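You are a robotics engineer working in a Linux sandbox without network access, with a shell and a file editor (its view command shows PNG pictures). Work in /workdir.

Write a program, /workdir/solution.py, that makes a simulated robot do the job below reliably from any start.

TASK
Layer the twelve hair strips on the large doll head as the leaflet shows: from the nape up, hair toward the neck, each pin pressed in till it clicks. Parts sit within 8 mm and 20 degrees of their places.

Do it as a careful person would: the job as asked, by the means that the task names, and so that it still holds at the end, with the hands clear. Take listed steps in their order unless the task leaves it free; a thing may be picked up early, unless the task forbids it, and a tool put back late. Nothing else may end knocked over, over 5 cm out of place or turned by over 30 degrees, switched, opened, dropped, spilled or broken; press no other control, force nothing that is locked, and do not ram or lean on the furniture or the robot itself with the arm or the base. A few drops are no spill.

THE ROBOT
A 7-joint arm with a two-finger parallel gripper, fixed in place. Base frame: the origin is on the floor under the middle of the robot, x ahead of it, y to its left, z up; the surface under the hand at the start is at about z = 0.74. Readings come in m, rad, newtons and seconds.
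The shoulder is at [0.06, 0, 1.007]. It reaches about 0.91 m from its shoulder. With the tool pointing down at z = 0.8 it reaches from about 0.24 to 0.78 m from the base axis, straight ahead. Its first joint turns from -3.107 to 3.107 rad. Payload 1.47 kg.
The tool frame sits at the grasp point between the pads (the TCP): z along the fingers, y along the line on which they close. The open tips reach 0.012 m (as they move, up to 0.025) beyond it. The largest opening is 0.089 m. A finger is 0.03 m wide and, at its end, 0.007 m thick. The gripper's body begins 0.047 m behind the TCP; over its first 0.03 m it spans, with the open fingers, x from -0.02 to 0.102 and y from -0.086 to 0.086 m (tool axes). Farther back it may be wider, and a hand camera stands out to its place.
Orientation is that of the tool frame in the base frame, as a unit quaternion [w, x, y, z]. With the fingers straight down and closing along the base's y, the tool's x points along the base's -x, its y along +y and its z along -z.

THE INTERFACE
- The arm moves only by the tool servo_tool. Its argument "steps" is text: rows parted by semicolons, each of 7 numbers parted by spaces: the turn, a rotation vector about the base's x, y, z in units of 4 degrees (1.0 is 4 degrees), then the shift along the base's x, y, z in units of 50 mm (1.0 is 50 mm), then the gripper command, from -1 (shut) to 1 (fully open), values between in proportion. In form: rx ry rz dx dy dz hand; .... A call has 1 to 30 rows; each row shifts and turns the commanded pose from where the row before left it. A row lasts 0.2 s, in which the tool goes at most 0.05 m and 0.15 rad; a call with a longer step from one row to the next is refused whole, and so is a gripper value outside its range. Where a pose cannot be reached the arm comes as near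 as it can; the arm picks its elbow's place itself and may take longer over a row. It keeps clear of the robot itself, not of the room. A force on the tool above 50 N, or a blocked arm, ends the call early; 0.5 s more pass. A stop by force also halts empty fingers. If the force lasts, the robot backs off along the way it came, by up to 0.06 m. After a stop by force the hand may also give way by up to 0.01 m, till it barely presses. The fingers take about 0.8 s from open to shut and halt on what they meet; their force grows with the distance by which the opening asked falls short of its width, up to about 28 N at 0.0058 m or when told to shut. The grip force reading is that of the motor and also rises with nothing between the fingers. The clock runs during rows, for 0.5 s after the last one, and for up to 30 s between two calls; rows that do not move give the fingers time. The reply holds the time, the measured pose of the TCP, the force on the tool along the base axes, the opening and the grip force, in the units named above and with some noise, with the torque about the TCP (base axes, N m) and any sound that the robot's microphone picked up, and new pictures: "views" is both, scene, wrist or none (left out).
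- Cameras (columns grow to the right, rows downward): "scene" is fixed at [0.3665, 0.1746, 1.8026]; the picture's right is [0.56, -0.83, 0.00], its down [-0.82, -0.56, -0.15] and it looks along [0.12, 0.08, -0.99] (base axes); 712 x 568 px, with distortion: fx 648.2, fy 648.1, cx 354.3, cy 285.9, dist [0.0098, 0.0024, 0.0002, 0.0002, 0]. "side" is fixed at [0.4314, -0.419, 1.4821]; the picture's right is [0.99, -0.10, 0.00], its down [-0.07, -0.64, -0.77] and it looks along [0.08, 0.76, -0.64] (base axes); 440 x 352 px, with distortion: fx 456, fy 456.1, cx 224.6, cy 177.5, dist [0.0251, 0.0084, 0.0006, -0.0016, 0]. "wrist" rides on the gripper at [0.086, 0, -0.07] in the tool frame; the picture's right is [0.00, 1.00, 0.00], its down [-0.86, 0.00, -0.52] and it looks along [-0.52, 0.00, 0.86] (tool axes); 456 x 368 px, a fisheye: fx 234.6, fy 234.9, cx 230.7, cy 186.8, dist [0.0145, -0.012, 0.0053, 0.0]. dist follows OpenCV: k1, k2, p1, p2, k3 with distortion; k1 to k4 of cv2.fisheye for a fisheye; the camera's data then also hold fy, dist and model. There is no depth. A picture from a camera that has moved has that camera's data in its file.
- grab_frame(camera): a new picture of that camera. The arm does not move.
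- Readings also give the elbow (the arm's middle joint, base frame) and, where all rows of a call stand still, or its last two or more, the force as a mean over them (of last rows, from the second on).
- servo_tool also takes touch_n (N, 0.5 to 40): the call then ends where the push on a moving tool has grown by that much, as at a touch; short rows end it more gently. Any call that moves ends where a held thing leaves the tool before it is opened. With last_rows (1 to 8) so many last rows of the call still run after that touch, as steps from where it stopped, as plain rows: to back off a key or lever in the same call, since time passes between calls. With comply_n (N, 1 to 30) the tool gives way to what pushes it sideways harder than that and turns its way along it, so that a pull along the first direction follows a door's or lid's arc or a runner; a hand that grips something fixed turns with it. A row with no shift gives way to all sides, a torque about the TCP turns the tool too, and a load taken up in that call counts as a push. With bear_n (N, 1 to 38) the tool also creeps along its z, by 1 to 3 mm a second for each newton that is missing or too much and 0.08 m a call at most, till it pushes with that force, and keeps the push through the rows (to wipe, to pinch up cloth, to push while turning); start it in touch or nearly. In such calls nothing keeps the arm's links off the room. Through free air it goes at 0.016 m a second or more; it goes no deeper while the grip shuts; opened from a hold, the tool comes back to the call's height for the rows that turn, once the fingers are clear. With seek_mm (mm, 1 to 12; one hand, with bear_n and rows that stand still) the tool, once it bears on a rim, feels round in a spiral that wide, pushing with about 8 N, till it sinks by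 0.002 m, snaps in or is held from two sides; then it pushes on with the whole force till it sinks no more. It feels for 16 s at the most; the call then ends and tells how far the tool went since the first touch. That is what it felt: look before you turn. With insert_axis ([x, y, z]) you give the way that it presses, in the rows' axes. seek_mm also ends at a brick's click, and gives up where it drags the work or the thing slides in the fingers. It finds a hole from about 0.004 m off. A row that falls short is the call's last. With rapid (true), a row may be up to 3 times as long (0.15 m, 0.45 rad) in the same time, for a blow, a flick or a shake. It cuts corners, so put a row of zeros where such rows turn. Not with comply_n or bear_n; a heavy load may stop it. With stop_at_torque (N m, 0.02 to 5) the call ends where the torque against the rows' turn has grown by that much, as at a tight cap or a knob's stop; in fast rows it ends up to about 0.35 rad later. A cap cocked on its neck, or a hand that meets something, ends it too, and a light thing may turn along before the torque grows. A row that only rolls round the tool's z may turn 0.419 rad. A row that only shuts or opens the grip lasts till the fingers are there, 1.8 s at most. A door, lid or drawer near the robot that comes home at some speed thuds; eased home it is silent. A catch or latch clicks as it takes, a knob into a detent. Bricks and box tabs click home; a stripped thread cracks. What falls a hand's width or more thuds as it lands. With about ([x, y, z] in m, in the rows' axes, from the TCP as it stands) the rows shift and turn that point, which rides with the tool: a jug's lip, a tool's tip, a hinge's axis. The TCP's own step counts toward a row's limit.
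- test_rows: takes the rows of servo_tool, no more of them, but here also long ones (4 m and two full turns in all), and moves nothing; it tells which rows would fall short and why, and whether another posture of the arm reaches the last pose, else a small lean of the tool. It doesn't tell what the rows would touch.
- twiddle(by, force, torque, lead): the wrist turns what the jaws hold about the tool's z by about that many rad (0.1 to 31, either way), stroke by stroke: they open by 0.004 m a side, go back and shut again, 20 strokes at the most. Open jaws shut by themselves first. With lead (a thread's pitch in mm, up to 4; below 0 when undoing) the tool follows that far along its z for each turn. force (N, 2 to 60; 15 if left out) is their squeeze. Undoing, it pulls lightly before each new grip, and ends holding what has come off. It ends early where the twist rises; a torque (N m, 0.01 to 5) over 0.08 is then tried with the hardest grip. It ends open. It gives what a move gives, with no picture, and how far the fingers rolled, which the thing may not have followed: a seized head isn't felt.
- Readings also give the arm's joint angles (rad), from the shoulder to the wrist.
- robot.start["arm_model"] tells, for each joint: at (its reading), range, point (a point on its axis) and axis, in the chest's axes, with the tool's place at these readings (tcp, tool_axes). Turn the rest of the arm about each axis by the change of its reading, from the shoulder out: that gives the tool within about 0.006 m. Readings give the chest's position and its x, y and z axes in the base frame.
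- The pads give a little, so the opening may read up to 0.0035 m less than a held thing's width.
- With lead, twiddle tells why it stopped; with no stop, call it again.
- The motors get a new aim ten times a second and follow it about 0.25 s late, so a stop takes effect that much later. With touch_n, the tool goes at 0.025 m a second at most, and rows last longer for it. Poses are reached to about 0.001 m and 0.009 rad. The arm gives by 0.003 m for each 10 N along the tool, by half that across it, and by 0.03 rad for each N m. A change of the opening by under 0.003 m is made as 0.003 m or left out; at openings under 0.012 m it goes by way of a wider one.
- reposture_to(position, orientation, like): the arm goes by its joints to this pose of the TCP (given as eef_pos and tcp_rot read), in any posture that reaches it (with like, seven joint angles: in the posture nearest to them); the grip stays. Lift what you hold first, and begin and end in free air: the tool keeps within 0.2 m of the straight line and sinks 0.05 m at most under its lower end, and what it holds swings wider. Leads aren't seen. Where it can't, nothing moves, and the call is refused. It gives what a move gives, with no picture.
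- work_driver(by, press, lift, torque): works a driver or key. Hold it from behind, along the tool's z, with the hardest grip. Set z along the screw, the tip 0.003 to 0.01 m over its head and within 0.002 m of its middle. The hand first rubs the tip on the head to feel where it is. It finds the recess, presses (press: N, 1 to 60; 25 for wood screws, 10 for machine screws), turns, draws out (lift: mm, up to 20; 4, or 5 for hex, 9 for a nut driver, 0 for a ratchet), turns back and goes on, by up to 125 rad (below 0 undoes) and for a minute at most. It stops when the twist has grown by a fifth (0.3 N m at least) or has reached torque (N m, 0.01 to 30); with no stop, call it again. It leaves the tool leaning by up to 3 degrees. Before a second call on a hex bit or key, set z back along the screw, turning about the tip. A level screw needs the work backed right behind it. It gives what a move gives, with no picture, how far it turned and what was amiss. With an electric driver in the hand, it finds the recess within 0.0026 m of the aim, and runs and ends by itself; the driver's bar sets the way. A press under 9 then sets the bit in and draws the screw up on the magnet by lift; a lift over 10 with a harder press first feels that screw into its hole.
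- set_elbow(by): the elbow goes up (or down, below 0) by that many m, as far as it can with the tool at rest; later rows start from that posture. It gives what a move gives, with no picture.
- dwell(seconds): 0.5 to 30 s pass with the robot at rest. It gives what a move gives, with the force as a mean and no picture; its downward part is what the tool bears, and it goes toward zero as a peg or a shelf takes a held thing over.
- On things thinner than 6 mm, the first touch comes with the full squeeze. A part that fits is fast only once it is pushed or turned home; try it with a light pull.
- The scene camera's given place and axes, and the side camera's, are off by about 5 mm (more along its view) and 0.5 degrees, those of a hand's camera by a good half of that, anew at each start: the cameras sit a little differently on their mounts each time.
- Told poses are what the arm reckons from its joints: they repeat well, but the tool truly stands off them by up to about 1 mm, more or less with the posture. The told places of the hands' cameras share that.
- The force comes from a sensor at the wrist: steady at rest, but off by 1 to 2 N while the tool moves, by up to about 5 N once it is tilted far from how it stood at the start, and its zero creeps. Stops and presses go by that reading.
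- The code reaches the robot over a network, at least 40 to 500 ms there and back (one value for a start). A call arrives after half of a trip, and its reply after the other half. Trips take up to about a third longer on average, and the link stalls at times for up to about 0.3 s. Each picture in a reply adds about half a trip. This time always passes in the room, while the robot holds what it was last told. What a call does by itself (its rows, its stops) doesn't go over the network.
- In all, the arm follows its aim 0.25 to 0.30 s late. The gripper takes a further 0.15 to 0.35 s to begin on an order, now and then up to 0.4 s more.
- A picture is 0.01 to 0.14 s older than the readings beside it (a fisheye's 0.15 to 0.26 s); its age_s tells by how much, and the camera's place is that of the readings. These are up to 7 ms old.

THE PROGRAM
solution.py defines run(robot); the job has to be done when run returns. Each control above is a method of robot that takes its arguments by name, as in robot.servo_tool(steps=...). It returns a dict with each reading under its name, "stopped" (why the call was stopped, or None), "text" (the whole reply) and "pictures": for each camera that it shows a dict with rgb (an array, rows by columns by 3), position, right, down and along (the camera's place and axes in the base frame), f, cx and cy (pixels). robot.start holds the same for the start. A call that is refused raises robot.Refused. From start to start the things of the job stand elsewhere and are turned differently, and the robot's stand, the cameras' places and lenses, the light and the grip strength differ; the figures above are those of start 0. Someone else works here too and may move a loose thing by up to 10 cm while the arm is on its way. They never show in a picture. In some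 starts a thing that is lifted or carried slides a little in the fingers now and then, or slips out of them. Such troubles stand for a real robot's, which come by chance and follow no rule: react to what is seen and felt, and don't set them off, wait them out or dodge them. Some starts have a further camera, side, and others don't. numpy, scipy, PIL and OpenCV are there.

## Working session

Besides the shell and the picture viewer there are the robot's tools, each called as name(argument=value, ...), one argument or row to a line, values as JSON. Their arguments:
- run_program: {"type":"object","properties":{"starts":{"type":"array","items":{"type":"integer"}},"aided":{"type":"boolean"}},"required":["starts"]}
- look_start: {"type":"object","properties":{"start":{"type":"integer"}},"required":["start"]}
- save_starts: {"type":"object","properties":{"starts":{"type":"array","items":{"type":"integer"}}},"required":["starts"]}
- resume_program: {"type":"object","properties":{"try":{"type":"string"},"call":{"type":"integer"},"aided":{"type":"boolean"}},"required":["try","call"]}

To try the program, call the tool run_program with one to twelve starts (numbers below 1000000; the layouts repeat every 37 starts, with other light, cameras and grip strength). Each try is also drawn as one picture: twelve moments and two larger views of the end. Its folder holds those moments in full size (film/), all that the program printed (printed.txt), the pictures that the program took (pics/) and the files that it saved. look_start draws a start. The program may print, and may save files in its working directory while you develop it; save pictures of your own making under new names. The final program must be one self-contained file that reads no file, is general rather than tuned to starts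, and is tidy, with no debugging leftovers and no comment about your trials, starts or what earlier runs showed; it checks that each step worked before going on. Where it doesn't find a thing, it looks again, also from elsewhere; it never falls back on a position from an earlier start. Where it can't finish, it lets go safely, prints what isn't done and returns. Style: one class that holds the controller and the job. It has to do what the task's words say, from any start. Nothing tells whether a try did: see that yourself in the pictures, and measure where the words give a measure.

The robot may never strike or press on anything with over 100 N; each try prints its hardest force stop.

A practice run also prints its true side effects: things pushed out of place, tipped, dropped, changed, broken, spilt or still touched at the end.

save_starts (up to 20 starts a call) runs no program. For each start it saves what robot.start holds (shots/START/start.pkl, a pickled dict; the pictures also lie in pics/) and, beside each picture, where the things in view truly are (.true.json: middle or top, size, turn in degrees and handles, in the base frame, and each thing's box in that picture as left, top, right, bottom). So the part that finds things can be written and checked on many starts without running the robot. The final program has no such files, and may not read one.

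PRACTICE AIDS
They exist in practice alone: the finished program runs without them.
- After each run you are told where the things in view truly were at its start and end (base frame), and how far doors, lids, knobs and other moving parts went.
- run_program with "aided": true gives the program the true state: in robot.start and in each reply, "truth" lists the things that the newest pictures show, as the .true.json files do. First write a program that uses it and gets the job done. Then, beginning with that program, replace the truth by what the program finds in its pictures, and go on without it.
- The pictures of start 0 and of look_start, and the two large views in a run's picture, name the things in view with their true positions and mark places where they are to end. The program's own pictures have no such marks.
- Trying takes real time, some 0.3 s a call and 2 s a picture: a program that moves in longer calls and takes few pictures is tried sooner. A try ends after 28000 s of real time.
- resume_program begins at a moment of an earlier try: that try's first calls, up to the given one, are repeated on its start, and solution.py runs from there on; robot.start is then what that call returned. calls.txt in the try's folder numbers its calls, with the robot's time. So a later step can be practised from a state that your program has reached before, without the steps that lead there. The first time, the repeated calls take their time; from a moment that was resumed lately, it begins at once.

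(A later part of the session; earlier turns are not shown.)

```bash
cd /workdir; cat src/d_station.py; cat src/dev.py src/x6.py src/x7.py mkres.py ev.sh
```

```text
    # ---------------------------------------------------------------- the station

    def look(self, camera="wrist"):
        """A picture, taken after the arm has stood still for longer than a picture's age."""
        time.sleep(0.3)
        view = make_view(self.robot.grab_frame(camera=camera)["pictures"][camera],
                         self.camera_fix if camera == "wrist" else None)
        if camera == "wrist":
            view.opening = self.width
            view.red, view.hidden = redness(view), self.hidden(view)
            self.tool = view.told @ inverse(CAMERA)
        return view

    @staticmethod
    def facing(point, distance, attitudes, raised=0.0):
        """Tool poses with these attitudes whose camera sees the point, so many degrees above its axis."""
        sight = (CAMERA @ turn("x", raised) @ shift(z=distance))[:3, 3]
        return pose(attitudes[..., :3, :3], point - attitudes[..., :3, :3] @ sight)

    @staticmethod
    def find_head(view):
        """The station frame that best explains the dark dots of a picture as the head's holes, and its score."""
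        top = TABLE_Z + SEATS[4, 2, 3]
        distance = np.linalg.norm(on_level(view, view.centre, top) - view.frame[:3, 3])
        dots, contrast = dark_dots(view, np.clip(view.focal[0] * 4.5 * MM / distance, 3, 6))
        pale = cv2.medianBlur(np.ascontiguousarray(view.rgb.min(2)), 11)
        dots = dots[sample(pale, dots) > 0.55 * np.percentile(pale, 99)]
        middles = on_level(view, dots, top)
        middles = middles[np.hypot(middles[:, 0], middles[:, 1]) < 1.0]
        if not len(middles):
            return None, 0.0
        normals = SEATS[:, :3, 2]
        around = np.radians(np.arange(0, 360, 30))
        rim = np.c_[0.85 * np.cos(around), 0.85 * np.sin(around), np.full(12, 0.527)]
        pattern = HEAD_CENTRE + HEAD_RADIUS * np.vstack([normals, unit(normals[:-3] + normals[3:]), rim])
        dark = np.minimum(cv2.dilate(contrast, np.ones((3, 3))), 0.4)
        plain = cv2.GaussianBlur(contrast, (0, 0), 1.0)
        best = None, 0.0
        for yaw in range(0, 360, 3):
            frames = pose(None, middles) @ turn("z", yaw) @ pose(None, -SEATS[4, :3, 3])
            pixels = project(view, apply(frames, pattern))
            score = sample(dark, pixels[:, :12]).mean(1) - 1.5 * sample(plain, pixels[:, 12:]).mean(1)
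            if score.max() > best[1]:
                best = frames[score.argmax()], score.max()
        return best

    def locate_station(self):
        """Finds the head roughly: in the start's pictures, else with the arm elsewhere."""
        views = [make_view(picture) for picture in self.robot.start["pictures"].values()]
        for bearing in (None, 0, 45, -45, 90, -90):
            if bearing is not None:
                outlook = turn("z", bearing) @ shift(0.36, 0, TABLE_Z + 0.38) @ hand_down(0, 40)
                self.go(outlook)
                views = [self.look(camera) for camera in self.robot.start["pictures"]]
            frame, score = max(map(self.find_head, views), key=lambda found: found[1])
            if score > 0.27:
                self.station = frame
                return True
        return False

    def survey(self, wanted, stray=0.0):
        """Pictures of the station from several sides, each up to so many degrees off the usual one."""
        views = []
        self.set_opening(0)
        for (x, y, z), distance, yaw, pitch in wanted:
            yaw, pitch = (yaw, pitch) + stray * self.chance.uniform(-1, 1, 2) * [1, 0.4]
            options = np.array(list(product((0, -20, 20), (0, -10, 10, -20), (0, 0.04))))
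            options = options[np.argsort(np.abs(options) @ [0.5, 1, 300], kind="stable")]
            point = apply(self.station, np.array([[x, y, z]]) * MM)[0]
            tools = np.array([self.facing(point, distance + further, self.station @ hand_down(yaw + dy, pitch + dp), 8)
                              for dy, dp, further in options])
            usable = self.solve(tools)[1] & (self.travel_clearance(tools) > 0.035)
            if any(self.go(tool) for tool in tools[usable][:3]):
                views.append(self.look())
        return views

    def match_holes(self, view, dots, tolerance):
        """Pairs of a hole of the head or the racks (station frame) and the dot that shows it."""
        holes = np.vstack([SEATS[:, :3, 3], RACK_HOLES])
        normals = np.vstack([SEATS[:, :3, 2], np.tile([0, 0, 1], (len(RACK_HOLES), 1))]) @ self.station[:3, :3].T
        points = apply(self.station, holes)
        pixels = project(view, points)
        miss, nearest = cKDTree(dots).query(pixels)
        good = (miss < tolerance) & ((unit(view.frame[:3, 3] - points) * normals).sum(1) > 0.6)
        good &= sample(view.hidden, pixels) == 0
        good[12:] &= ~self.behind_head(view.frame[:3, 3], points[12:])
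        return holes[good], dots[nearest[good]]

    def calibrate(self, views):
        """Fits the station's place and the hand camera's mounting error to the holes; True if they fit."""
        if len(views) < 3:
            return False
        frame, score = max(map(self.find_head, views), key=lambda found: found[1])
        if score < 0.2:
            return False
        self.station = frame
        top = apply(self.station, SEATS[4:5, :3, 3])[0]
        dots = [dark_dots(view, view.focal[0] * 4.5 * MM / np.linalg.norm(top - view.frame[:3, 3]))[0] for view in views]
        first, x = self.station, np.zeros(9)
        spread = np.r_[[4 * MM] * 3, [0.008] * 3, 0.02, 0.02, 3]

        def adopt(x):
            self.camera_fix, self.station = twist(x[:6]), first @ shift(x[6], x[7]) @ turn("z", x[8])
            for view in views:
                view.frame = view.told @ self.camera_fix

        def misses(x):
            adopt(x)
            return np.concatenate([(project(view, apply(self.station, holes)) - seen).ravel()
                                   for view, (holes, seen) in zip(views, pairs)] + [0.5 * x / spread])

        for tolerance in (8, 4, 2, 1.5):
            pairs = [self.match_holes(view, found, tolerance) for view, found in zip(views, dots)]
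            x = least_squares(misses, x, x_scale=spread, loss="soft_l1", f_scale=0.5).x
            error = misses(x)[:-len(x)]
        return sum(len(holes) >= 10 for holes, _ in pairs) >= 3 and np.sqrt(np.mean(error ** 2)) < 0.6

    def behind_head(self, eye, points, margin=3 * MM):
        """Which points the head hides from an eye."""
        centre = apply(self.station, HEAD_CENTRE[None])[0]
        line = points - eye
        t = np.clip(((centre - eye) * line).sum(-1) / (line ** 2).sum(-1), 0, 1)[..., None]
        return (np.linalg.norm(eye + t * line - centre, axis=-1) < HEAD_RADIUS + margin) & (t[..., 0] < 1)

    @staticmethod
    def hidden(view):
        """Mask of the pixels that the hand covers or that lie outside the lens's circle."""
        mask = np.ones(view.rgb.shape[:2], np.uint8)
        cv2.circle(mask, tuple(np.round(view.centre).astype(int).tolist()), int(1.01 * view.focal[0]), 0, -1)
        mask[[0, -1]] = mask[:, [0, -1]] = 1
        inner, tip = view.opening / 2 / MM, fingertip(view.opening) / MM
        parts = [list(product((-20, 21), range(-60, 61, 20), (-46, -60)))]
        for side in (-1, 1):
            parts.append([(x, side * (inner + y), tip - z) for x, y, z in product((-16, 16), (0, 7.5), (-0.5, 40))])
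            parts.append([(x, side * (inner + y), tip - z) for x, y, z in product((-10, 10), (5, 13), (15, 40))])
            parts.append([(x, side * (inner + y), tip - z) for x in (-15, 16)
                          for y, z in ((2, 36), (19, 36), (2, 75), (42, 58), (42, 75))])
        for part in parts:
            pixels = project(view, apply(view.told @ inverse(CAMERA), np.array(part) * MM))
            cv2.fillConvexPoly(mask, cv2.convexHull(np.round(pixels).astype(np.int32)), 1)
        return mask


import pickle, time, os
np.set_printoptions(precision=4, suppress=True, linewidth=170)
def _f(x):
    if isinstance(x,np.ndarray) and x.shape==(4,4):
        c=apply(x,STRIP_MIDDLE)[0]*1e3
        return '<%.1f %.1f %.1f y%.0f t%.0f>'%(*c,(np.degrees(np.arctan2(x[1,0],x[0,0]))+360)%360-180,np.degrees(np.arccos(np.clip(x[2,2],-1,1))))
    if isinstance(x,np.ndarray): return '['+' '.join(_f(float(v)) for v in x)+']'
    if isinstance(x,float): return '%.1fmm'%(x*1e3) if abs(x)<0.0999 else '%.1f'%x
    return str(x)
class Dev(DollHairJob):
    def __init__(s, robot):
        s.log=[]; s.tag=''; s.clock=0; s.calls=0; s.notes=open('notes.txt','w'); s.states=[]; s.full=open('full.txt','w')
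        super().__init__(robot)
    def report(s,*a):
        print('%.0f/%d'%(s.clock,s.calls-1),*map(_f,a),file=s.notes,flush=True)
    def note(s, reply):
        super().note(reply); s.clock=reply.get('clock',s.clock); s.reply=reply; s.calls+=1
        if s.stopped and 'as much as was asked' not in s.stopped: s.report('   STOP',s.stopped[:150],s.force,s.width)
        print(s.calls-1,s.clock,s.tool[:3,3],s.joints.round(2).tolist(),s.force,s.width,(s.stopped or '')[:60],file=s.full,flush=True)
        for l in reply['text'].splitlines():
            if l.startswith('heard') and ('snap' not in l or 'pop' in l or l.count('snap')>1): s.report('   ',l)
    def look(s, camera='wrist'):
        v=super().look(camera); s.calls+=1; v.tag=s.tag; v.clock=s.clock; v.call=s.calls-1; v.held=s.held; s.log.append(v); return v
    def swing(s, joints, target=None):
        ok=super().swing(joints,target)
        if not ok or np.abs(s.joints-joints).max()>0.5: s.report('   swing',ok,joints.round(2).tolist(),s.joints.tolist())
        return ok
    def go(s,target):
        ok=super().go(target)
        if not ok: s.report('   go failed',target[:3,3].round(3).tolist(),s.tool[:3,3].round(3).tolist(),s.joints.tolist())
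        return ok
    def report_plan(s,k,p):
        F=inverse(s.station)@p.strip.frame; g=p.grasp
        at='at %s hair %.0f tilt %.0f fails %d'%((apply(F,STRIP_MIDDLE)[0]*1e3).round().astype(int).tolist(),np.degrees(np.arctan2(F[1,1],F[0,1])),np.degrees(np.arccos(F[2,2])),p.strip.failures)
        hand='hand %.0f,%.0f cost %.1f'%(np.degrees(np.arcsin(p.start[2,0])),np.degrees(np.arcsin(p.start[2,1])),p.cost)
        if g is None: s.report('PUSH',at,hand,'z%.0f'%((apply(p.start,FINGERTIPS)[:,2].min()-0.74)*1e3),((p.end-p.start)[:2,3]@s.station[:2,:2]*1e3).round().tolist())
        elif g.name=='pinning': s.report('PIN',k,at,hand,'lean %.0f'%np.degrees(np.arctan2(-g.tool[1,2],-g.tool[2,2])))
        else: s.report('CARRY',at,hand,g.name,'skew %d'%g.skew)
        s.states.append(dict(call=s.calls-1,loose=[dict(vars(x)) for x in s.loose],seated=list(s.seated),plan=p.start))
    def save(s):
        pickle.dump(dict(views=[{k:x for k,x in vars(v).items() if k not in ('red','hidden')} for v in s.log],station=s.station,fix=s.camera_fix,states=s.states),open('log.pkl','wb'))

def run(robot):
    j=Dev(robot)
    try:
        j.run()
    finally:
        print('cpu %.0f'%time.process_time())
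        j.save()
STATES={226.6: {'station': [[0.9999999068960884, 0.0004315180350039585, 0.0, 0.4595536943635836], [-0.0004315180350039585, 0.9999999068960884, 0.0, -0.15218520495249446], [0.0, 0.0, 1.0, 0.74], [0.0, 0.0, 0.0, 1.0]], 'fix': [[0.9999932610491797, -0.0024539492378676405, -0.002730565759141923, -0.0020877596057118715], [0.002442690532791942, 0.9999885337442834, -0.004118937110353889, -0.00016803424611478622], [0.0027406421123594557, 0.004112239425910248, 0.999987789109305, -0.0024554113900338943], [0.0, 0.0, 0.0, 1.0]], 'held': [[4.7347827143618834e-17, -0.9925461516413217, -0.12186934340514753, -0.011190131729041012], [-0.9999999999999993, -3.5221117663998344e-16, 7.406322694632969e-17, -3.4595921467014974e-17], [-1.960812680178015e-16, 0.1218693434051474, -0.9925461516413221, 0.02601828398980424], [0.0, 0.0, 0.0, 1.0]], 'loose': [[[0.26452431792351366, -0.917601018159702, -0.29670735868760845, 0.5662377012787612], [0.9643767092611246, 0.25101991167651383, 0.08346596058633039, -0.09136090482628394], [-0.0021089954441591554, -0.30821644247864605, 0.9513139212289623, 0.749654142448691], [0.0, 0.0, 0.0, 1.0]], [[-0.8112302056653451, 0.5558040534919899, 0.18162435832793858, 0.567288791263394], [-0.5847229202057919, -0.7722451005825843, -0.2484685316336965, -0.1686449276002366], [0.0021587038179951526, -0.3077651032005852, 0.9514599209897172, 0.7496269435686822], [0.0, 0.0, 0.0, 1.0]], [[-0.46918724167090065, -0.8396037456530289, -0.2737314058318053, 0.6217232443119202], [0.883092735001039, -0.44721577037647076, -0.14193405551510466, 0.07123968819522272], [-0.003248636889098581, -0.30832386383798466, 0.9512759018005129, 0.7496551587234023], [0.0, 0.0, 0.0, 1.0]], [[-0.5230115882691106, -0.7211699941458215, -0.4542826411827093, 0.4760039029015197], [0.47052709307119717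, -0.6887137031784989, 0.551613714242245, 0.05212958760364152], [-0.7106779391694883, 0.07474807420845368, 0.6995352687176937, 0.7471459572938111], [0.0, 0.0, 0.0, 1.0]], [[0.9997969222274333, 0.01798314157978759, 0.009095104368495652, 0.41354277004462775], [-0.017920804679871886, 0.9998156722534268, -0.006889577349521884, -0.0729596464586241], [-0.009217324133303555, 0.0067251866405691535, 0.9999349042815103, 0.7502572965750237], [0.0, 0.0, 0.0, 1.0]], [[0.9737034893878279, -0.22428463782404862, -0.03997394138816221, 0.4917626559805408], [0.22586916848469626, 0.9274853317129063, 0.29791622679107643, -0.2546098652741463], [-0.029742788739471823, -0.2991109504741268, 0.9537546884940935, 0.7497261894908693], [0.0, 0.0, 0.0, 1.0]], [[-0.45332175604438746, -0.8479748889298547, -0.2746597408453505, 0.3454284247302944], [0.8913454229624984, -0.43069242518157624, -0.14144741727942245, -0.07325471154286542], [0.001649988072505913, -0.3089378944636195, 0.9510807825330863, 0.7497061856418954], [0.0, 0.0, 0.0, 1.0]], [[-0.9452775952047308, -0.30425986851142794, 0.11779728527165037, 0.3350982026706709], [-0.3155849780322096, 0.9442852069077722, -0.09344286840393419, -0.17882212721484572], [-0.08280331904200268, -0.12550450361861076, -0.9886314934934429, 0.7540101645839729], [0.0, 0.0, 0.0, 1.0]], [[0.9570541248308932, -0.2878892841901127, -0.034163755541188695, 0.32905667483403794], [0.28474868430801303, 0.9113321128104125, 0.2973078655961946, 0.04254963708106097], [-0.05445722109168898, -0.2942678035548808, 0.9541702525555688, 0.7497547347239996], [0.0, 0.0, 0.0, 1.0]], [[0.5650032628538627, 0.28920354752169997, -0.7727435674694105, 0.34493016567437784], [-0.20782377571176303, 0.9562445538196804, 0.2059262769515062, -0.3466235631624819], [0.7984864377141263, 0.04424546746352143, 0.600384666189551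, 0.7472812193470895], [0.0, 0.0, 0.0, 1.0]]], 'seated': [0], 'hole': 1, 'model': {'at': [-0.57352, -0.16476, -0.07348, 1.6448, -0.01152, 1.66278, 2.49652], 'range': [[-3.05433, 3.05433], [-2.02458, 2.05949], [-3.05433, 3.05433], [-0.05236, 3.15905], [-3.05433, 3.05433], [-1.65806, 3.10669], [-3.05433, 3.05433]], 'point': [[0.06, 0.0, 0.0], [0.06, 0.0, 0.0], [0.0196, 0.0261, 0.289], [0.0609, -0.0052, 0.2976], [0.3269, -0.2074, 0.4057], [0.3269, -0.2074, 0.4057], [0.3874, -0.2531, 0.3086]], 'axis': [[0.0, 0.0, 1.0], [0.5427, 0.84, 0.0], [-0.1378, 0.089, 0.9865], [0.602, 0.7984, 0.012], [0.7945, -0.6005, 0.0902], [0.6029, 0.7978, 0.0006], [-0.001, 0.0015, -1.0]], 'slides': [False, False, False, False, False, False, False], 'tcp': [0.3873, -0.2529, 0.1588], 'tool_axes': [[-1.0, 0.002, 0.001], [0.002, 1.0, 0.0015], [-0.001, 0.0015, -1.0]]}}, 203.8: {'station': [[0.7074301988221463, -0.7067832155579664, 0.0, 0.504086572847842], [0.7067832155579664, 0.7074301988221463, 0.0, 0.2881749262933431], [0.0, 0.0, 1.0, 0.74], [0.0, 0.0, 0.0, 1.0]], 'fix': [[0.9999959916539622, -0.0022680458204180553, 0.001694887655608404, -0.0019745169316157376], [0.0022701851800449417, 0.9999966275757302, -0.0012613867030126745, -0.0013188657542421165], [-0.0016920210568884407, 0.0012652293557758848, 0.9999977681272195, 0.002005116730883922], [0.0, 0.0, 0.0, 1.0]], 'held': [[3.5940237176813257e-16, -0.9702957262759957, -0.24192189559966756, -0.01080640514571835], [-0.9999999999999996, -8.236021324582167e-17, 1.0364294239533333e-16, -5.938118202426434e-17], [-2.3202392619623307e-16, 0.2419218955996675, -0.9702957262759958, 0.02720085230270063], [0.0, 0.0, 0.0, 1.0]], 'loose': [[[-0.3551368926032144, 0.8913458549359173, 0.28174519410398163, 0.5403092411138949], [-0.9347775624624686, -0.33593765396557784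, -0.11548506987844435, 0.372104784124641], [-0.008288318819768188, -0.30438209463873056, 0.9525139601257715, 0.7496555677566361], [0.0, 0.0, 0.0, 1.0]], [[0.42895432099739256, 0.8571111101483486, 0.28523452693868084, 0.4707395194458438], [-0.9020683843183976, 0.42309915549776633, 0.08520407637122687, 0.39003155505412146], [-0.047653126978853634, -0.2938497055934278, 0.9546630452739827, 0.749790277552704], [0.0, 0.0, 0.0, 1.0]], [[-0.5565680181419599, -0.7883069307066877, -0.2623055931186633, 0.6366570822315141], [0.8305524025742674, -0.535680500577958, -0.1524109834580833, 0.29220098277710843], [-0.020365356850374473, -0.3026856195797064, 0.9528728498283526, 0.7497247651927078], [0.0, 0.0, 0.0, 1.0]], [[-0.985928677427414, 0.16051565746040022, -0.04668368811786734, 0.4986200967518156], [-0.1614222376403112, -0.986750472286371, 0.016320742563330687, 0.5557097969304411], [-0.04344541657558028, 0.023626873527386665, 0.9987763846957413, 0.7500409596828054], [0.0, 0.0, 0.0, 1.0]], [[-0.9301101451389865, -0.336706987984923, -0.14670897093107332, 0.40916314862432757], [0.3669690848310643, -0.835509918681112, -0.408970495957511, 0.34217850544920614], [0.015126423496142906, -0.4342252641516871, 0.9006773069666032, 0.7554439171494299], [0.0, 0.0, 0.0, 1.0]], [[-0.8065840714465604, 0.5907677664184432, -0.02038582472341456, 0.549117730632256], [-0.590902256531393, -0.806742836577542, 0.0007203172428080982, 0.21900730773213384], [-0.016020577854693654, 0.012627026244756338, 0.9997919279997294, 0.750137940406773], [0.0, 0.0, 0.0, 1.0]], [[0.7301945089061729, 0.6789131935950744, 0.07676493161470604, 0.6952617895573784], [-0.6829147758699053, 0.7286890578580306, 0.05137767858256084, 0.1605764406610215], [-0.021056781848868545, -0.08993960484965778, 0.9957246001870483, 0.7406822869066741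], [0.0, 0.0, 0.0, 1.0]], [[-0.8972394692248664, -0.4233605538860302, -0.12540803912985582, 0.2897663432189746], [0.44138243573312874, -0.8522851136399306, -0.2806984689913032, 0.3814816765121088], [0.011953254425968807, -0.3072066511016407, 0.9515677554580886, 0.7496833313197971], [0.0, 0.0, 0.0, 1.0]], [[0.8498225360414776, -0.11770356856076182, -0.5137582380693217, 0.4151227216544075], [0.15795213197230065, 0.9868195351775486, 0.03518989908157893, 0.16913550823142515], [0.5028446889860093, -0.11105437830193321, 0.8572130095947768, 0.7486936130190031], [0.0, 0.0, 0.0, 1.0]], [[0.7879855130972307, -0.5885485977740292, -0.18080204425591265, 0.5367524151397024], [0.6156122337844353, 0.7483651864899199, 0.2469233185927236, 0.07754627923844461], [-0.010020417348122503, -0.30587594823413344, 0.952018642426732, 0.7496698219510805], [0.0, 0.0, 0.0, 1.0]]], 'seated': [0], 'hole': 1, 'model': {'at': [1.31999, -0.21153, 0.00227, 1.79088, 0.0, 1.56329, -1.82038], 'range': [[-3.05433, 3.05433], [-2.02458, 2.05949], [-3.05433, 3.05433], [-0.05236, 3.15905], [-3.05433, 3.05433], [-1.65806, 3.10669], [-3.05433, 3.05433]], 'point': [[0.06, 0.0, 0.0], [0.06, 0.0, 0.0], [0.0447, -0.0596, 0.2865], [0.0574, -0.0098, 0.2975], [0.1418, 0.3228, 0.372], [0.1418, 0.3228, 0.372], [0.1605, 0.3963, 0.2749]], 'axis': [[0.0, 0.0, 1.0], [-0.9687, 0.2482, 0.0], [-0.0521, -0.2033, 0.9777], [-0.9692, 0.2461, -0.0005], [0.2461, 0.9692, -0.0087], [-0.9692, 0.2461, -0.0005], [0.0002, -0.0012, -1.0]], 'slides': [False, False, False, False, False, False, False], 'tcp': [0.1605, 0.3962, 0.1251], 'tool_axes': [[-1.0, -0.0009, -0.0002], [-0.0009, 1.0, -0.0012], [0.0002, -0.0012, -1.0]]}}}

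def run(robot):
    S=STATES[min(STATES,key=lambda c:abs(c-robot.start['clock']))]; robot.start.setdefault('arm_model',S['model'])
    j=Dev(robot)
    try:
        j.station=np.array(S['station']); j.camera_fix=np.array(S['fix']); j.held=np.array(S['held']); j.seated=S['seated']; hole=S['hole']
        j.loose=[SimpleNamespace(frame=np.array(f),measured=False,failures=0,pushes=0) for f in S['loose']]; j.opening=0; j.popped=True
        axis=j.seat_pose(hole)[:3,2]; over=j.seat_pose(hole,POISED)@inverse(j.held)
        for _ in range(8):
            j.move(pose(None,1.5*MM*axis)@j.aim,rest=1); j.report('pull',j.height_over(hole),j.force@j.seat_pose(hole)[:3,:3],j.width)
        j.back_off(over); j.put_down(hole); j.mend()
        while len(j.seated)<6 and j.clock<1200:
            j.mend()
            if not j.step(min(set(range(12))-set(j.seated))): j.search()
        j.popped=True; j.mend()
    finally: j.save()
from dv import *
out={}
for run,call,hole in (('016_start108',93,1),('016_start104',97,1)):
    L=pickle.load(open(f'runs/{run}/log.pkl','rb')); st=[s for s in L['states'] if s['call']<call][-1]
    held=[v['held'] for v in L['views'] if v['call']<call][-1]
    loose=sorted([s['frame'] for s in st['loose']],key=lambda f:np.linalg.norm(f[:3,3]-st['plan'][:3,3]))[1:]
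    clock=float([l.split()[1] for l in open(f'runs/{run}/full.txt') if l.split()[0]==str(call)][0])
    s0=pickle.load(open(f'shots/{int(run.split("start")[1])%37}/start.pkl','rb'))
    out[clock]=dict(station=L['station'].tolist(),fix=L['fix'].tolist(),held=held.tolist(),loose=[f.tolist() for f in loose],seated=st['seated'],hole=hole,model=json.loads(json.dumps(s0['arm_model'],default=lambda a:a.tolist())))
open('src/x7.py','w').write('STATES=%r\n'%out+'''
def run(robot):
    S=STATES[min(STATES,key=lambda c:abs(c-robot.start['clock']))]; robot.start.setdefault('arm_model',S['model'])
    j=Dev(robot)
    try:
        j.station=np.array(S['station']); j.camera_fix=np.array(S['fix']); j.held=np.array(S['held']); j.seated=S['seated']; hole=S['hole']
        j.loose=[SimpleNamespace(frame=np.array(f),measured=False,failures=0,pushes=0) for f in S['loose']]; j.opening=0; j.popped=True
        axis=j.seat_pose(hole)[:3,2]; over=j.seat_pose(hole,POISED)@inverse(j.held)
        for _ in range(8):
            j.move(pose(None,1.5*MM*axis)@j.aim,rest=1); j.report('pull',j.height_over(hole),j.force@j.seat_pose(hole)[:3,:3],j.width)
        j.back_off(over); j.put_down(hole); j.mend()
        while len(j.seated)<6 and j.clock<1200:
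            j.mend()
            if not j.step(min(set(range(12))-set(j.seated))): j.search()
        j.popped=True; j.mend()
    finally: j.save()
''')
#!/bin/bash
# ev.sh RUN [from] [n] : condensed events
awk -F/ -v t=${2:-0} '$1>=t' runs/$1/notes.txt | grep -v "in hand\| inspect 2 [0-4][0-9]\.\|grip pinning 18.0mm 1[78]\| touch \| press .*snap\|push down -[012]\|it sank and bears\| PIN \| seek \|station\|swing True\| put .* t[0-9]>" | sed 's/mm//g; s/ put <.*t\([0-9]*\)>/ put t\1/; s/(the readings are from.*//; s/the commanded pose is now the measured one//; s/ fails 0//; s/ skew 0//' | awk '/ grip /{if ($4-$5<2 && $5-$4<2) next} {print}' | cut -c1-110 | head -${3:-60}
```

```bash
cd /workdir; cat src/e_strips.py; cat src/f_plan.py
```

```text
    # ---------------------------------------------------------------- seeing strips

    def cover_depth(self, eye, lines):
        """How far along each line, as a multiple of it, the fixture first blocks the view from the eye."""
        start, ways = apply(inverse(self.station), eye[None])[0], lines @ self.station[:3, :3]
        depth = np.minimum(start[2] / np.maximum(-ways[..., 2], 1e-6), 9.0)
        for mirror in ([1, 1, 1], [1, -1, 1]):
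            origin, way = start * mirror, ways * mirror + 1e-9
            for box in FIXTURE_BOXES:
                low, high = (box[:, 0] - origin) / way, (box[:, 1] - origin) / way
                enter, leave = np.minimum(low, high).max(-1), np.maximum(low, high).min(-1)
                depth = np.where((enter < leave) & (enter > 0), np.minimum(depth, enter), depth)
            square = (way ** 2).sum(-1)
            for ball in FIXTURE_BALLS[:-1]:
                nearest = way @ (ball[:3] - origin) / square
                inside = nearest ** 2 - (((ball[:3] - origin) ** 2).sum() - ball[3] ** 2) / square
                depth = np.where((inside > 0) & (nearest > 0), np.minimum(depth, nearest - np.sqrt(np.abs(inside))), depth)
        return depth

    def patch(self, view, centre, others=()):
        """The red shape round a point, as a camera aimed straight at it would see it."""
        eye = view.frame[:3, 3]
        reach, along = np.linalg.norm(centre - eye), unit(centre - eye)
        right = unit(np.cross(view.frame[:3, 1], along))
        axes = np.array([right, np.cross(along, right), along])
        grid = (np.arange(PATCH) - (PATCH - 1) / 2) * PATCH_PIXEL
        lines = np.dstack([*np.meshgrid(grid, grid), np.full((PATCH, PATCH), reach)]) @ axes
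        pixels = project(view, eye + lines).astype(np.float32)
        blind = cv2.remap(view.hidden, pixels, None, cv2.INTER_NEAREST, borderValue=1)
        for other in others:
            local = (apply(other, COARSE_BALLS[:, :3]) - eye) @ axes.T
            if local[:, 2].min() > 0.02:
                spots = local[:, :2] / local[:, 2:] * reach / PATCH_PIXEL + (PATCH - 1) / 2
                hull = cv2.convexHull(np.round(spots).astype(np.int32))
                cv2.fillConvexPoly(blind, hull, 1)
                cv2.polylines(blind, [hull], True, 1, int(11 * MM * reach / local[:, 2].min() / PATCH_PIXEL))
        cover = np.kron(self.cover_depth(eye, lines[1::3, 1::3]), np.ones((3, 3))) * reach
        cover = cv2.erode(np.where(blind > 0, 0, cover), np.ones((7, 7)))
        red = cv2.GaussianBlur(cv2.remap(view.red, pixels, None, cv2.INTER_CUBIC), (0, 0), 0.8) > RED
        red = (red & (blind == 0) & (cover > reach - 0.05)).astype(np.uint8)
        red = cv2.morphologyEx(red, cv2.MORPH_CLOSE, cv2.getStructuringElement(cv2.MORPH_ELLIPSE, (9, 9)))
        shapes = [c for c in cv2.findContours(red, cv2.RETR_EXTERNAL, cv2.CHAIN_APPROX_NONE)[0]
                  if cv2.contourArea(c) > 150 and cv2.pointPolygonTest(c, (PATCH / 2, PATCH / 2), True) > -36]
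        red = cv2.drawContours(np.zeros_like(red), shapes, -1, 1, -1)
        distance = cv2.distanceTransform(1 - red, cv2.DIST_L2, 5) - cv2.distanceTransform(red, cv2.DIST_L2, 5)
        distance = cv2.GaussianBlur(np.clip(distance - 0.5 * np.sign(distance), -60, 60), (0, 0), 0.8) * PATCH_PIXEL
        slope = unit(np.dstack(np.gradient(distance)[::-1]))
        edge = np.concatenate([c[::3, 0] for c in shapes] + [np.zeros((0, 2), int)])
        edge = (edge + 0.5 * slope[edge[:, 1], edge[:, 0]] - (PATCH - 1) / 2) * PATCH_PIXEL
        return SimpleNamespace(eye=eye, reach=reach, axes=axes, cover=cover, distance=distance, slope=slope, edge=edge,
                               weight=min(1.0, 0.15 / reach) ** 2)

    def support_misses(self, frames):
        """How far strips reach into the fixture, and how far their two ends float above it, like outline_misses.

        A pin may sink into a hole or hang over the edge; a strip that is wedged in the seam needs no other rest."""
        points, each = apply(frames, STRIP_BODY), np.arange(len(frames))[:, None]
        probes = points + np.r_[np.zeros((1, 3)), MM * np.eye(3)][:, None, None]
        _, y, z = np.moveaxis(apply(inverse(self.station), probes), -1, 0)
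        table = np.maximum(z, SEAM_WIDTH / 2 - np.abs(y - TABLE_SEAM))
        probes = np.minimum(self.fixture_distance(probes, table=False), table)
        gaps, normals = probes[0], unit(np.moveaxis(probes[1:] - probes[0], 0, -1))
        pin = apply(inverse(self.station), points[:, 1])
        sunk = (np.linalg.norm(pin[:, None] - RACK_HOLES, axis=2).min(1) < 6 * MM) | (pin[:, 0] < TABLE_FRONT + 3 * MM)
        sunk |= np.abs(pin[:, 1] - TABLE_SEAM) < 7 * MM
        gaps[sunk, :2] = np.maximum(gaps[sunk, :2], 0)
        ends = np.c_[gaps[:, :len(BOUND_END)].argmin(1), gaps[:, len(BOUND_END):].argmin(1) + len(BOUND_END)]
        misses = np.hstack([-gaps, gaps[each, ends]])
        weights = np.broadcast_to(np.r_[20, np.full(len(STRIP_BODY) - 1, 8), 20, 12], misses.shape) * (misses > -0.3 * MM)
        weights[z[0].min(1) < -12 * MM, -2:] = 0
        return misses, weights, np.hstack([points, points[each, ends]]), np.hstack([-normals, normals[each, ends]])

    def fit_poses(self, frames, patches, balls, stride, softness):
        """Moves each strip pose to fit the patches and to rest on something; gives the poses and how badly they fit."""
        each, evidence = np.arange(len(frames))[:, None], sum(patch.weight for patch in patches)
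        for soft in softness:
            points, middles = apply(frames, balls[:, :3]), apply(frames, STRIP_MIDDLE)
            terms = [self.support_misses(frames)]
            for patch in patches:
                misses, weights, ball, ways = outline_misses(patch, points, balls, stride)
                terms.append((misses + 0.2 * MM, weights * patch.weight / evidence, points[each, ball], ways))
            misses, weights, places, ways = (np.concatenate(part, 1) for part in zip(*terms))
            misses = np.maximum(misses, 0)
            cost = (weights * np.log1p((np.minimum(misses, 8 * MM) / MM) ** 2)).sum(1)
            weights = weights * np.where(misses > 0, 1, 0.02) / (1 + (misses / soft) ** 2)
            rows = np.dstack([ways, np.cross(places - middles, ways) / 0.02])
            normal = np.swapaxes(rows * weights[..., None], 1, 2)
            steps = -np.linalg.solve(normal @ rows + 0.2 * np.eye(6), normal @ misses[..., None])[..., 0]
            steps *= np.minimum(1.3, 6 * MM / (np.linalg.norm(steps, axis=1, keepdims=True) + 1e-9))
            spins = Rotation.from_rotvec(steps[:, 3:] / 0.02).as_matrix()
            frames = pose(spins, middles[:, 0] + steps[:, :3]) @ pose(None, -middles[:, 0]) @ frames
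        return frames, cost

    def first_guesses(self, centre):
        """Poses that a strip near a point may have: lying any way up, or with its hair down the seam of the table."""
        guesses = [pose(None, centre) @ turn("z", yaw) @ turn("y", roll) @ turn("x", -12 * (roll == 0))
                   @ shift(0, -21 * MM, -5 * MM) for yaw in range(0, 360, 45) for roll in (0, 60, -60, 180)]
        x, y, _ = apply(inverse(self.station), centre[None])[0]
        if abs(y - TABLE_SEAM) < 20 * MM:
            guesses += [self.station @ shift(x, TABLE_SEAM) @ turn("z", yaw) @ turn("y", lean) @ turn("x", -90)
                        @ shift(0, -20 * MM, -8 * MM) for yaw in (0, 180) for lean in (-30, 0, 30)]
        return np.array(guesses)

    def fit_strip(self, views, centre, others=()):
        """The pose of the strip near a point and its misfit; None without one."""
        patches = [patch for patch in (self.patch(view, centre, others) for view in views)
                   if len(patch.edge) > 15 and (patch.cover > patch.reach - 0.01)[60:120, 60:120].mean() > 0.35]
        if len(patches) < min(2, len(views)):
            return None, np.inf
        frames, costs = self.fit_poses(self.first_guesses(centre), patches, COARSE_BALLS, 3, np.linspace(6, 2, 16) * MM)
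        frames = frames[np.argsort(costs)]
        frames = frames[~np.triu(angle_between(frames[:, None], frames[None]) < 12, 1).any(0)][:4]
        frames, costs = self.fit_poses(frames, patches, FINE_BALLS, 1, np.linspace(2.5, 1, 12) * MM)
        return frames[costs.argmin()], costs.min()

    def find_strips(self, views, around=None, known=()):
        """The strips that lie round the head, or near one point, besides the known ones: pose and misfit, best first."""
        x, y, z = np.meshgrid(np.arange(-186, 246, 3), np.arange(-330, 331, 3), (5, 12, 19), indexing="ij")
        cells = apply(self.station, np.stack([x, y, z], -1).reshape(-1, 3) * MM)
        votes, looks = np.zeros(len(cells)), np.zeros(len(cells))
        for view in views:
            eye, pixels = view.frame[:3, 3], project(view, cells)
            seen = (sample(view.hidden, pixels) == 0) & (self.cover_depth(eye, cells - eye) > 1)
            seen &= ~self.behind_head(eye, cells, self.hair_margin())
            looks += seen
            votes += seen & (sample(view.red, pixels) > RED)
        filled = (votes >= np.maximum(1, 0.7 * looks)) * np.minimum(votes / 2, 1)
        if around is not None:
            filled[np.linalg.norm((cells - around)[:, :2], axis=1) > NEARBY + 0.02] = 0

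        def clear_off(points, reach):
            filled[cKDTree(points[:, :2]).query(cells[:, :2], distance_upper_bound=reach)[0] < 1] = 0

        for frame in known:
            clear_off(apply(frame, COARSE_BALLS[:, :3]), 9 * MM)
        known, frames, misfits = [*known, *self.station @ SEATS[self.seated]], [], []
        for _ in range(24):
            mass = cv2.GaussianBlur(filled.reshape(x.shape).sum(2), (0, 0), 3)
            if mass.max() < 0.25:
                break
            peak = cells.reshape(x.shape + (3,))[np.unravel_index(mass.argmax(), mass.shape)][1]
            near = np.linalg.norm((cells - peak)[:, :2], axis=1) < 0.028
            frame, misfit = self.fit_strip(views, np.average(cells[near], 0, filled[near]), [*known, *frames])
            before = filled[near].sum()
            if frame is not None:
                clear_off(apply(frame, COARSE_BALLS[:, :3]), 9 * MM)
            if filled[near].sum() < 0.8 * before:
                frames.append(frame)
                misfits.append(misfit)
            else:
                clear_off(peak[None], 15 * MM)

        # Strips that touch make one shape: each is fitted again with the others left out of it.
        for k in list(range(len(frames))) * 2:
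            if misfits[k] > 0.8 * GOOD_FIT:
                others = [*known, *frames[:k], *frames[k + 1:]]
                frame, misfits[k] = self.fit_strip(views, middle(frames[k]), others)
                frames[k] = frames[k] if frame is None else frame
        return [(frames[k], misfits[k]) for k in np.argsort(misfits) if np.isfinite(misfits[k])]

    def record(self, frame):
        """An entry for a loose strip, which takes over the troubles counted for those known near its place."""
        near = [old for old in self.loose if np.linalg.norm(middle(old.frame) - middle(frame)) < 0.025]
        return SimpleNamespace(frame=frame, measured=False, failures=max((old.failures for old in near), default=0),
                               pushes=max((old.pushes for old in near), default=0))

    def viewpoints(self, strip, toward):
        """Tool poses for close pictures of a strip from two or three sides, near the given tool pose if it can be."""
        centre, points = middle(strip.frame), apply(strip.frame, COARSE_BALLS[::3, :3])
        yaw, pitch = np.array(list(product(range(0, 360, 30), (-20, 0, 20, 40)))).T
        ranges = ((0.115, 28), (0.135, 12), (0.16, 28), (0.19, 12), (0.24, 12))
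        tools = np.concatenate([self.facing(centre, distance, hand_down(yaw, pitch), raised) for distance, raised in ranges])
        room = self.travel_clearance(tools)
        tools, room = tools[room > 15 * MM], room[room > 15 * MM]
        joints, usable = self.solve(tools)
        usable &= self.arm_clearance(joints) > 15 * MM
        eyes = (tools @ CAMERA)[:, :3, 3]
        blocked = [np.mean((self.cover_depth(eye, points - eye) < 0.95) | self.behind_head(eye, points, self.hair_margin()))
                   for eye in eyes]
        costs = (np.linalg.norm(eyes - centre, axis=1) / 0.03 + 8 * np.array(blocked) + np.maximum(0.03 - room, 0) / 0.015
                 + 0.4 * np.abs(joints - self.solve(toward[None])[0]).sum(1) + 0.4 * joints[:, 2] ** 2)
        costs[~usable] = np.inf
        sights = unit(eyes - centre)
        while np.isfinite(costs).any():
            best = costs.argmin()
            apart = np.degrees(np.arccos(np.clip(sights @ sights[best], -1, 1)))
            costs = np.where(apart < 12, np.inf, costs + np.maximum(45 - apart, 0) / 8)
            yield tools[best]

    def hair_margin(self):
        return 16 * MM if self.seated else 2 * MM

    def inspect(self, strip, toward):
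        """Measures a strip's pose from close by; True if a strip was seen there and its shape fits."""
        views, centre = [], middle(strip.frame)
        for tool in islice(self.viewpoints(strip, toward), 6):
            if not self.go(tool):
                continue
            views.append(self.look())
            if len(views) < 2:
                continue
            frame, misfit = self.fit_strip(views, centre, self.other_strips(strip))
            if frame is not None and np.linalg.norm(middle(frame) - centre) > 8 * MM:
                frame, misfit = self.fit_strip(views, middle(frame), self.other_strips(strip))
            self.report("inspect", len(views), misfit, frame, strip.frame)
            enough = GOOD_FIT + 15 * (len(views) - 2) + 40 * strip.failures * (len(views) == 4)
            if misfit > enough and len(views) > 2:
                far = [s for s in self.loose if np.linalg.norm(middle(s.frame) - centre) > NEARBY]
                found = self.find_strips(views, centre, [s.frame for s in far])
                self.report("  nearby", *[x for pair in found for x in pair])
                if not found:
                    return False
                if found[0][1] < enough:
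                    frame, misfit = found[0]
                    self.loose = far + [strip] + [self.record(other) for other, poor in found[1:] if poor < 6 * GOOD_FIT]
            if misfit < enough:
                strip.frame, strip.measured = frame, True
                return True
            if len(views) == 4:
                break
        return False

    def has_slid(self):
        """Whether the held strip's bound end is seen off its place between the fingers."""
        view, strip = self.look(), self.tool @ self.held
        on, ahead = (sample(view.red, project(view, apply(strip, np.array(list(spots)) * MM))) > RED
                     for spots in (product((-4, 0, 4), (2, 8, 12), [7]), product((-4, 0, 4), (-9, -11), [0])))
        self.report("in hand", round(on.mean(), 1).__str__(), round(ahead.mean(), 1).__str__())
        return on.mean() < 0.3 or ahead.mean() > 0.6

    # ---------------------------------------------------------------- planning

    def effort(self, stages, strips, costs):
        """Adds to the costs how tight and awkward the stages (tool poses, openings) are; infinite if impossible.

        The arm has to reach the first stage and the last."""
        costs, spare = np.array(costs, float), np.full(len(costs), 1.0)
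        for tools, opening in stages:
            alive = np.isfinite(costs) & (spare > 0)
            fingers, hand = self.hand_clearance(tools[alive], np.broadcast_to(opening, costs.shape)[alive], strips)
            spare[alive] = np.min([spare[alive], fingers - 1.2 * MM, (hand - 3 * MM) / 3], 0)
        costs += np.where(spare > 0, 2.5 * np.clip(1 - spare / (3 * MM), 0, 1) ** 2, np.inf)
        for tools, _ in (stages[0], stages[-1]):
            alive = np.isfinite(costs)
            if alive.any():
                joints, usable = self.solve(tools[alive])
                strain = 0.4 * joints[:, 2] ** 2 + 2 * np.maximum([0.75, 0.5] - joints[:, [3, 5]], 0).sum(1)
                strain += np.maximum(np.abs(joints[:, 4]) - 1, 0)
                arm = self.arm_clearance(joints)
                costs[alive] += np.where(usable & (arm > 5 * MM), strain + np.maximum(1 - arm / 0.025, 0), np.inf)
        return costs

    def wariness(self, tools):
        """A cost for tool poses like those from which a pick or a push has failed."""
        costs = np.zeros(len(tools))
        for failed in self.mishaps:
            apart = np.linalg.norm(tools[:, :3, 3] - failed[:3, 3], axis=1)
            costs += 3 * np.exp(-(apart / 0.012) ** 2 - (angle_between(tools, failed) / 15) ** 2)
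        return costs

    def can_come_to(self, tool, opening):
        return self.way_out(tool, self.solve(tool[None])[0][0], opening) is not None

    def seat_pose(self, hole, height=0.0):
        return self.station @ SEATS[hole] @ shift(z=SEAT_HEIGHT + height)

    def seating_costs(self, hole):
        """What it takes to press a pin into this hole with each of the pinning grasps."""
        seated, poised = self.seat_pose(hole) @ PINNING.tool, self.seat_pose(hole, POISED) @ PINNING.tool
        stages = [(seated, 18 * MM), (seated, 25 * MM), (seated @ shift(z=-HOVER), 25 * MM), (poised, 18 * MM)]
        return self.effort(stages, self.other_strips(), PINNING.cost)

    @staticmethod
    def lift(frames):
        """The first move with a strip: along its pin if it stands on it, as the pin may be in a hole; else up."""
        return pose(None, 14 * MM * np.where(frames[..., 2:3, 2] > 0.9, frames[..., :3, 2], [0, 0, 1]))

    def picking_costs(self, frames, grasps, costs, strips):
        """What it takes to pick strips up with these grasps, and the opening to come with."""
        tools, best = frames @ grasps.tool, []
        for gap, reluctance in ((10 * MM, 0), (6 * MM, 0.6)):
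            opening = grasps.width + gap
            stages = [(tools, opening), (shift(z=MM) @ tools, grasps.width), (self.lift(frames) @ tools, grasps.width),
                      (tools @ shift(z=-HOVER / 2), opening), (tools @ shift(z=-HOVER), opening)]
            best.append(self.effort(stages, strips, costs + reluctance))
        return np.minimum(*best), grasps.width + np.where(best[0] <= best[1], 10 * MM, 6 * MM)

    def best_pick(self, strip, grasps, costs, limit):
        """The easiest of these grasps that the hand can come to, or None if none costs less than the limit."""
        useful = (costs < limit) & ((strip.frame @ grasps.tool)[:, 2, 2] < -0.3)
        others, grasps, costs = self.other_strips(strip), grasps[useful], costs[useful]
        tools = strip.frame @ grasps.tool
        tips = apply(tools, hand_points(grasps.width + 6 * MM)[:, TIP_CORNERS])
        raised = np.maximum(2.2 * MM - self.room_distance(tips).min(1), 0)
        tools = shift(z=raised) @ tools
        grasps.tool = inverse(strip.frame) @ tools
        costs = costs + 1.5 * raised / MM + self.wariness(tools) + strip.failures * self.chance.random(len(costs))
        order = np.flatnonzero(raised < 1.8 * MM)
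        order, best = order[np.argsort(costs[order], kind="stable")], None
        for some in np.split(order, range(200, len(order), 200)):
            if not len(some) or limit < costs[some[0]]:
                break
            totals, openings = self.picking_costs(strip.frame, grasps[some], costs[some], others)
            for k in np.argsort(totals)[:4]:
                if totals[k] < limit and self.can_come_to(tools[some[k]] @ shift(z=-HOVER), openings[k]):
                    limit = totals[k]
                    best = SimpleNamespace(strip=strip, start=tools[some[k]], grasp=grasps[some[k]], opening=openings[k],
                                           cost=totals[k])
        return best

    def free_places(self):
        """Level frames on the table at which a strip could lie, and how near each comes to other things."""
        if self.places is None:
            x, y, yaw = np.array(list(product(range(-120, 215, 15), range(-195, 226, 15), range(0, 360, 30)))).T
            places = self.station @ shift(x * MM, y * MM) @ turn("z", yaw) @ shift(y=-19 * MM)
            body = apply(places @ LYING, STRIP_BODY[[0, 2, 5, 10, 13, -1, -6, -13, -18, -31, -36]])
            body[..., 2] = self.station[2, 3] + 12 * MM
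            flat = apply(inverse(self.station), body)
            room = np.minimum(self.room_distance(body, table=False), flat[..., 0] - TABLE_FRONT - 20 * MM)
            room = np.minimum(room, flat[..., 1] - TABLE_SEAM - 8 * MM).min(1)
            places, room = places[room > 8 * MM], room[room > 8 * MM]
            self.places = places, np.maximum(30 * MM - room, 0) / (10 * MM) + self.crampedness(places @ LYING, ())
        places, costs = self.places
        room = self.strips_distance(apply(places @ LYING, STRIP_BODY[::4]), self.other_strips()).min(1)
        costs = np.where(room > 12 * MM, costs + np.maximum(35 * MM - room, 0) / (10 * MM), np.inf)
        order = np.argsort(costs)[:np.isfinite(costs).sum()]
        return places[order], costs[order]

    def best_puts(self, hole, way):
        """Tool poses at which to let go of the held strip, each with the pose in which it should come to rest.

        First come those from which it can be taken again, to be turned over or pinned into this hole."""
        places, costs = self.free_places()
        others, opening, tools = self.other_strips(), way.openings[0], places @ way.tools
        rests, grasp = ((places @ ON_ITS_BACK, TURNING) if way.on_back
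                        else (places @ LYING, PINNING[[self.seating_costs(hole).argmin()]]))
        costs = costs + self.chance.random(len(costs)) * (0.3 if way.poor[0] < 5 else 1.5)
        totals = np.full(len(places), np.inf)
        for some in np.split(np.arange(len(places)), range(250, len(places), 250)):
            if not len(some) or totals.min() < costs[some].min() + 0.5:
                break
            totals[some] = self.effort([(tools[some], opening), (tools[some] @ shift(z=-HOVER), opening),
                                        (shift(z=HOVER) @ tools[some], opening)], others, costs[some])
            some = some[np.isfinite(totals[some])]
            again, _ = self.picking_costs(rests[some], grasp.repeat(len(some)), np.zeros(len(some)), others)
            totals[some] += np.minimum(again, 10)
        order = np.argsort(totals)[:np.isfinite(totals).sum()]
        return list(zip(tools[order], rests[order]))

    def crampedness(self, frames, strips):
        """How hard it is for the hand to come at strips in these poses, 0 at best."""
        spots = apply(frames, np.array([[0, 19, 0], [-16, -12, 0], [16, -12, 0], [-14, 52, 0], [14, 52, 0]]) * MM)
        spots[..., 2] = self.station[2, 3] + 12 * MM
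        room = np.minimum(self.room_distance(spots, table=False), self.strips_distance(spots, strips) + 6 * MM)
        x, y, _ = np.moveaxis(apply(inverse(self.station), spots), -1, 0)
        under = np.maximum(0.115 - np.hypot(x - np.clip(x, -0.03, 0), y), 0)
        brink = np.maximum(TABLE_FRONT + 20 * MM - x, 0)
        far = np.maximum(np.linalg.norm((spots - self.model_points[0])[..., :2], axis=-1) - 0.69, 0)
        tight = np.maximum(np.array([42, 12, 12, 12, 12]) * MM - room, 0) + 0.6 * under + brink + 0.3 * far
        return tight @ np.array([4, 1.5, 1.5, 1, 1]) / (40 * MM)

    def push_starts(self, strip):
        """Poses of the shut hand beside a strip, level directions in which it would push it, and their costs."""
        body, centre = apply(strip.frame, STRIP_BODY), apply(strip.frame, STRIP_CENTRE)[0]
        yaws, (pitch, roll) = np.repeat(np.arange(0, 360, 15), len(PUSH_LEANS)), np.tile(PUSH_LEANS.T, 24)
        attitudes = hand_down(yaws, pitch, roll) @ shift(z=-fingertip(0))
        usable = self.solve(pose(None, centre) @ attitudes)[1]
        usable &= self.hand_clearance(pose(None, centre) @ attitudes, 0)[1] > -20 * MM
        which, side, offset, level = np.array(list(product(np.flatnonzero(usable), (0, 90, 180, 270),
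                                                           (-18, -9, 0, 9, 18), (1.5, 15.5)))).reshape(-1, 4).T
        which = which.astype(int)
        heading = turn("z", yaws[which] + side)
        ways = heading[:, :3, 0]
        tools = pose(None, centre + heading[:, :3, 1] * offset[:, None] * MM) @ attitudes[which]
        tools[:, 2, 3] += self.station[2, 3] + level * MM - apply(tools, FINGERTIPS)[..., 2].min(1)
        touch = finger_travel(shift(z=2.5 * MM) @ tools, ways, body).min(1)
        near = finger_travel(tools, ways, body, 3.5 * MM).min(1)
        useful = np.isfinite(touch) & (touch - np.nan_to_num(near) < 20 * MM)
        tools, ways = pose(None, ways[useful] * near[useful, None]) @ tools[useful], ways[useful]
        costs = (np.hypot(pitch, roll)[which] / 40) ** 2 + 0.6 * (side % 180 == 0) + 0.3 * (level > 2) + np.abs(offset) / 40
        if strip.frame[2, 2] > 0.85:
            costs += 6 * np.clip(-0.3 - heading[:, :3, 0] @ strip.frame[:3, 1], 0, 0.5)
        others, tips = self.other_strips(strip), apply(tools, FINGERTIPS)
        room = np.minimum(self.room_distance(tips), self.strips_distance(tips, others)).min(1)
        keep = (room > 1.4 * MM) & (room < 3 * MM) & ((level[useful] < 2) | (self.room_distance(tips).min(1) < 3 * MM))
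        tools, ways, costs = tools[keep], ways[keep], costs[useful][keep]
        keep = self.hand_clearance(tools, 0, others)[1] > 4 * MM
        return tools[keep], ways[keep], costs[keep]

    def pushed(self, frames, tools, ways):
        """Where strips get to between the shut fingers and the fixture; and how far the fingers still reach into them."""
        each, aside = np.arange(len(frames)), MM * np.array([[1, 0, 0], [0, 1, 0], [-1, 0, 0], [0, -1, 0]])
        for _ in range(2):
            points = apply(frames, STRIP_BODY)
            travel = finger_travel(tools, ways, points)
            travel[travel < -12 * MM] = np.inf
            depths = np.maximum(-travel.min(1), 0)
            frames = give_way(frames, points[each, travel.argmin(1)], ways * depths[:, None])
            points = apply(frames, STRIP_RIM)
            gaps = self.fixture_distance(points + [0, 0, 1.5 * MM], table=False)
            contacts = points[each, gaps.argmin(1)]
            normals = self.fixture_distance(contacts[:, None] + aside, table=False) @ aside / (2 * MM * MM)
            frames = give_way(frames, contacts, normals * np.maximum(-gaps.min(1), 0)[:, None])
        return frames, depths

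    def best_push(self, strip):
        """How to push a strip to where the hand has more room: the tool poses at the start and the end, or None."""
        tools, ways, costs = self.push_starts(strip)
        costs = costs + self.wariness(tools) + self.chance.random(len(costs)) * (0.1 + 0.5 * strip.pushes)
        some = np.argsort(costs + self.chance.random(len(costs)))[:1500]
        tools, ways, costs, others = tools[some], ways[some], costs[some], self.other_strips(strip)

        frames, options, alive = np.tile(strip.frame, (len(tools), 1, 1)), [], np.arange(len(tools))
        rim, before = apply(strip.frame, STRIP_RIM), self.crampedness(strip.frame, others)
        front = min(apply(inverse(self.station), rim)[:, 0].min() - MM, TABLE_FRONT + 18 * MM)
        apart = min(self.strips_distance(rim, others).min(), 0) - 3 * MM
        per_metre = np.where(apply(tools, FINGERTIPS)[..., 2].min(1) > self.station[2, 3] + 8 * MM, 25, 6)
        for length in np.arange(1, 25) * 5 * MM:
            ends = pose(None, ways[alive] * length) @ tools[alive]
            frames, depths = self.pushed(frames, ends, ways[alive])
            points, tips = apply(frames, STRIP_RIM), apply(ends, FINGERTIPS)
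            free = (depths < 3.5 * MM) & (self.room_distance(points, table=False).min(1) > -4 * MM)
            free &= (self.room_distance(tips).min(1) > 1.4 * MM) & (self.strips_distance(tips, others).min(1) > MM)
            free &= self.strips_distance(points, others).min(1) > apart
            free &= apply(inverse(self.station), points)[..., 0].min(1) > front
            moved = np.linalg.norm(points - rim, axis=-1).max(1)[free] > 12 * MM
            alive, frames, ends = alive[free], frames[free], ends[free]
            totals = costs[alive] / 2 + self.crampedness(frames, others) - before + per_metre[alive] * length
            options += zip(totals[moved], alive[moved], ends[moved])
        options.sort(key=lambda option: option[0])
        for first in range(0, min(len(options), 2400), 200):
            totals, which, ends = map(np.array, zip(*options[first:first + 200]))
            starts = tools[which]
            stages = [starts, (starts + ends) / 2, starts @ shift(z=-HOVER), ends @ shift(z=-HOVER), ends]
            totals += self.effort([(shift(z=2 * MM) @ stage, 0) for stage in stages], others, np.zeros(len(totals))) / 2
            for k in np.argsort(totals)[:min(4, np.isfinite(totals).sum())]:
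                if self.can_come_to(starts[k] @ shift(z=-HOVER), MM):
                    return SimpleNamespace(strip=strip, start=starts[k], end=ends[k], grasp=None, cost=totals[k])
        return None
```

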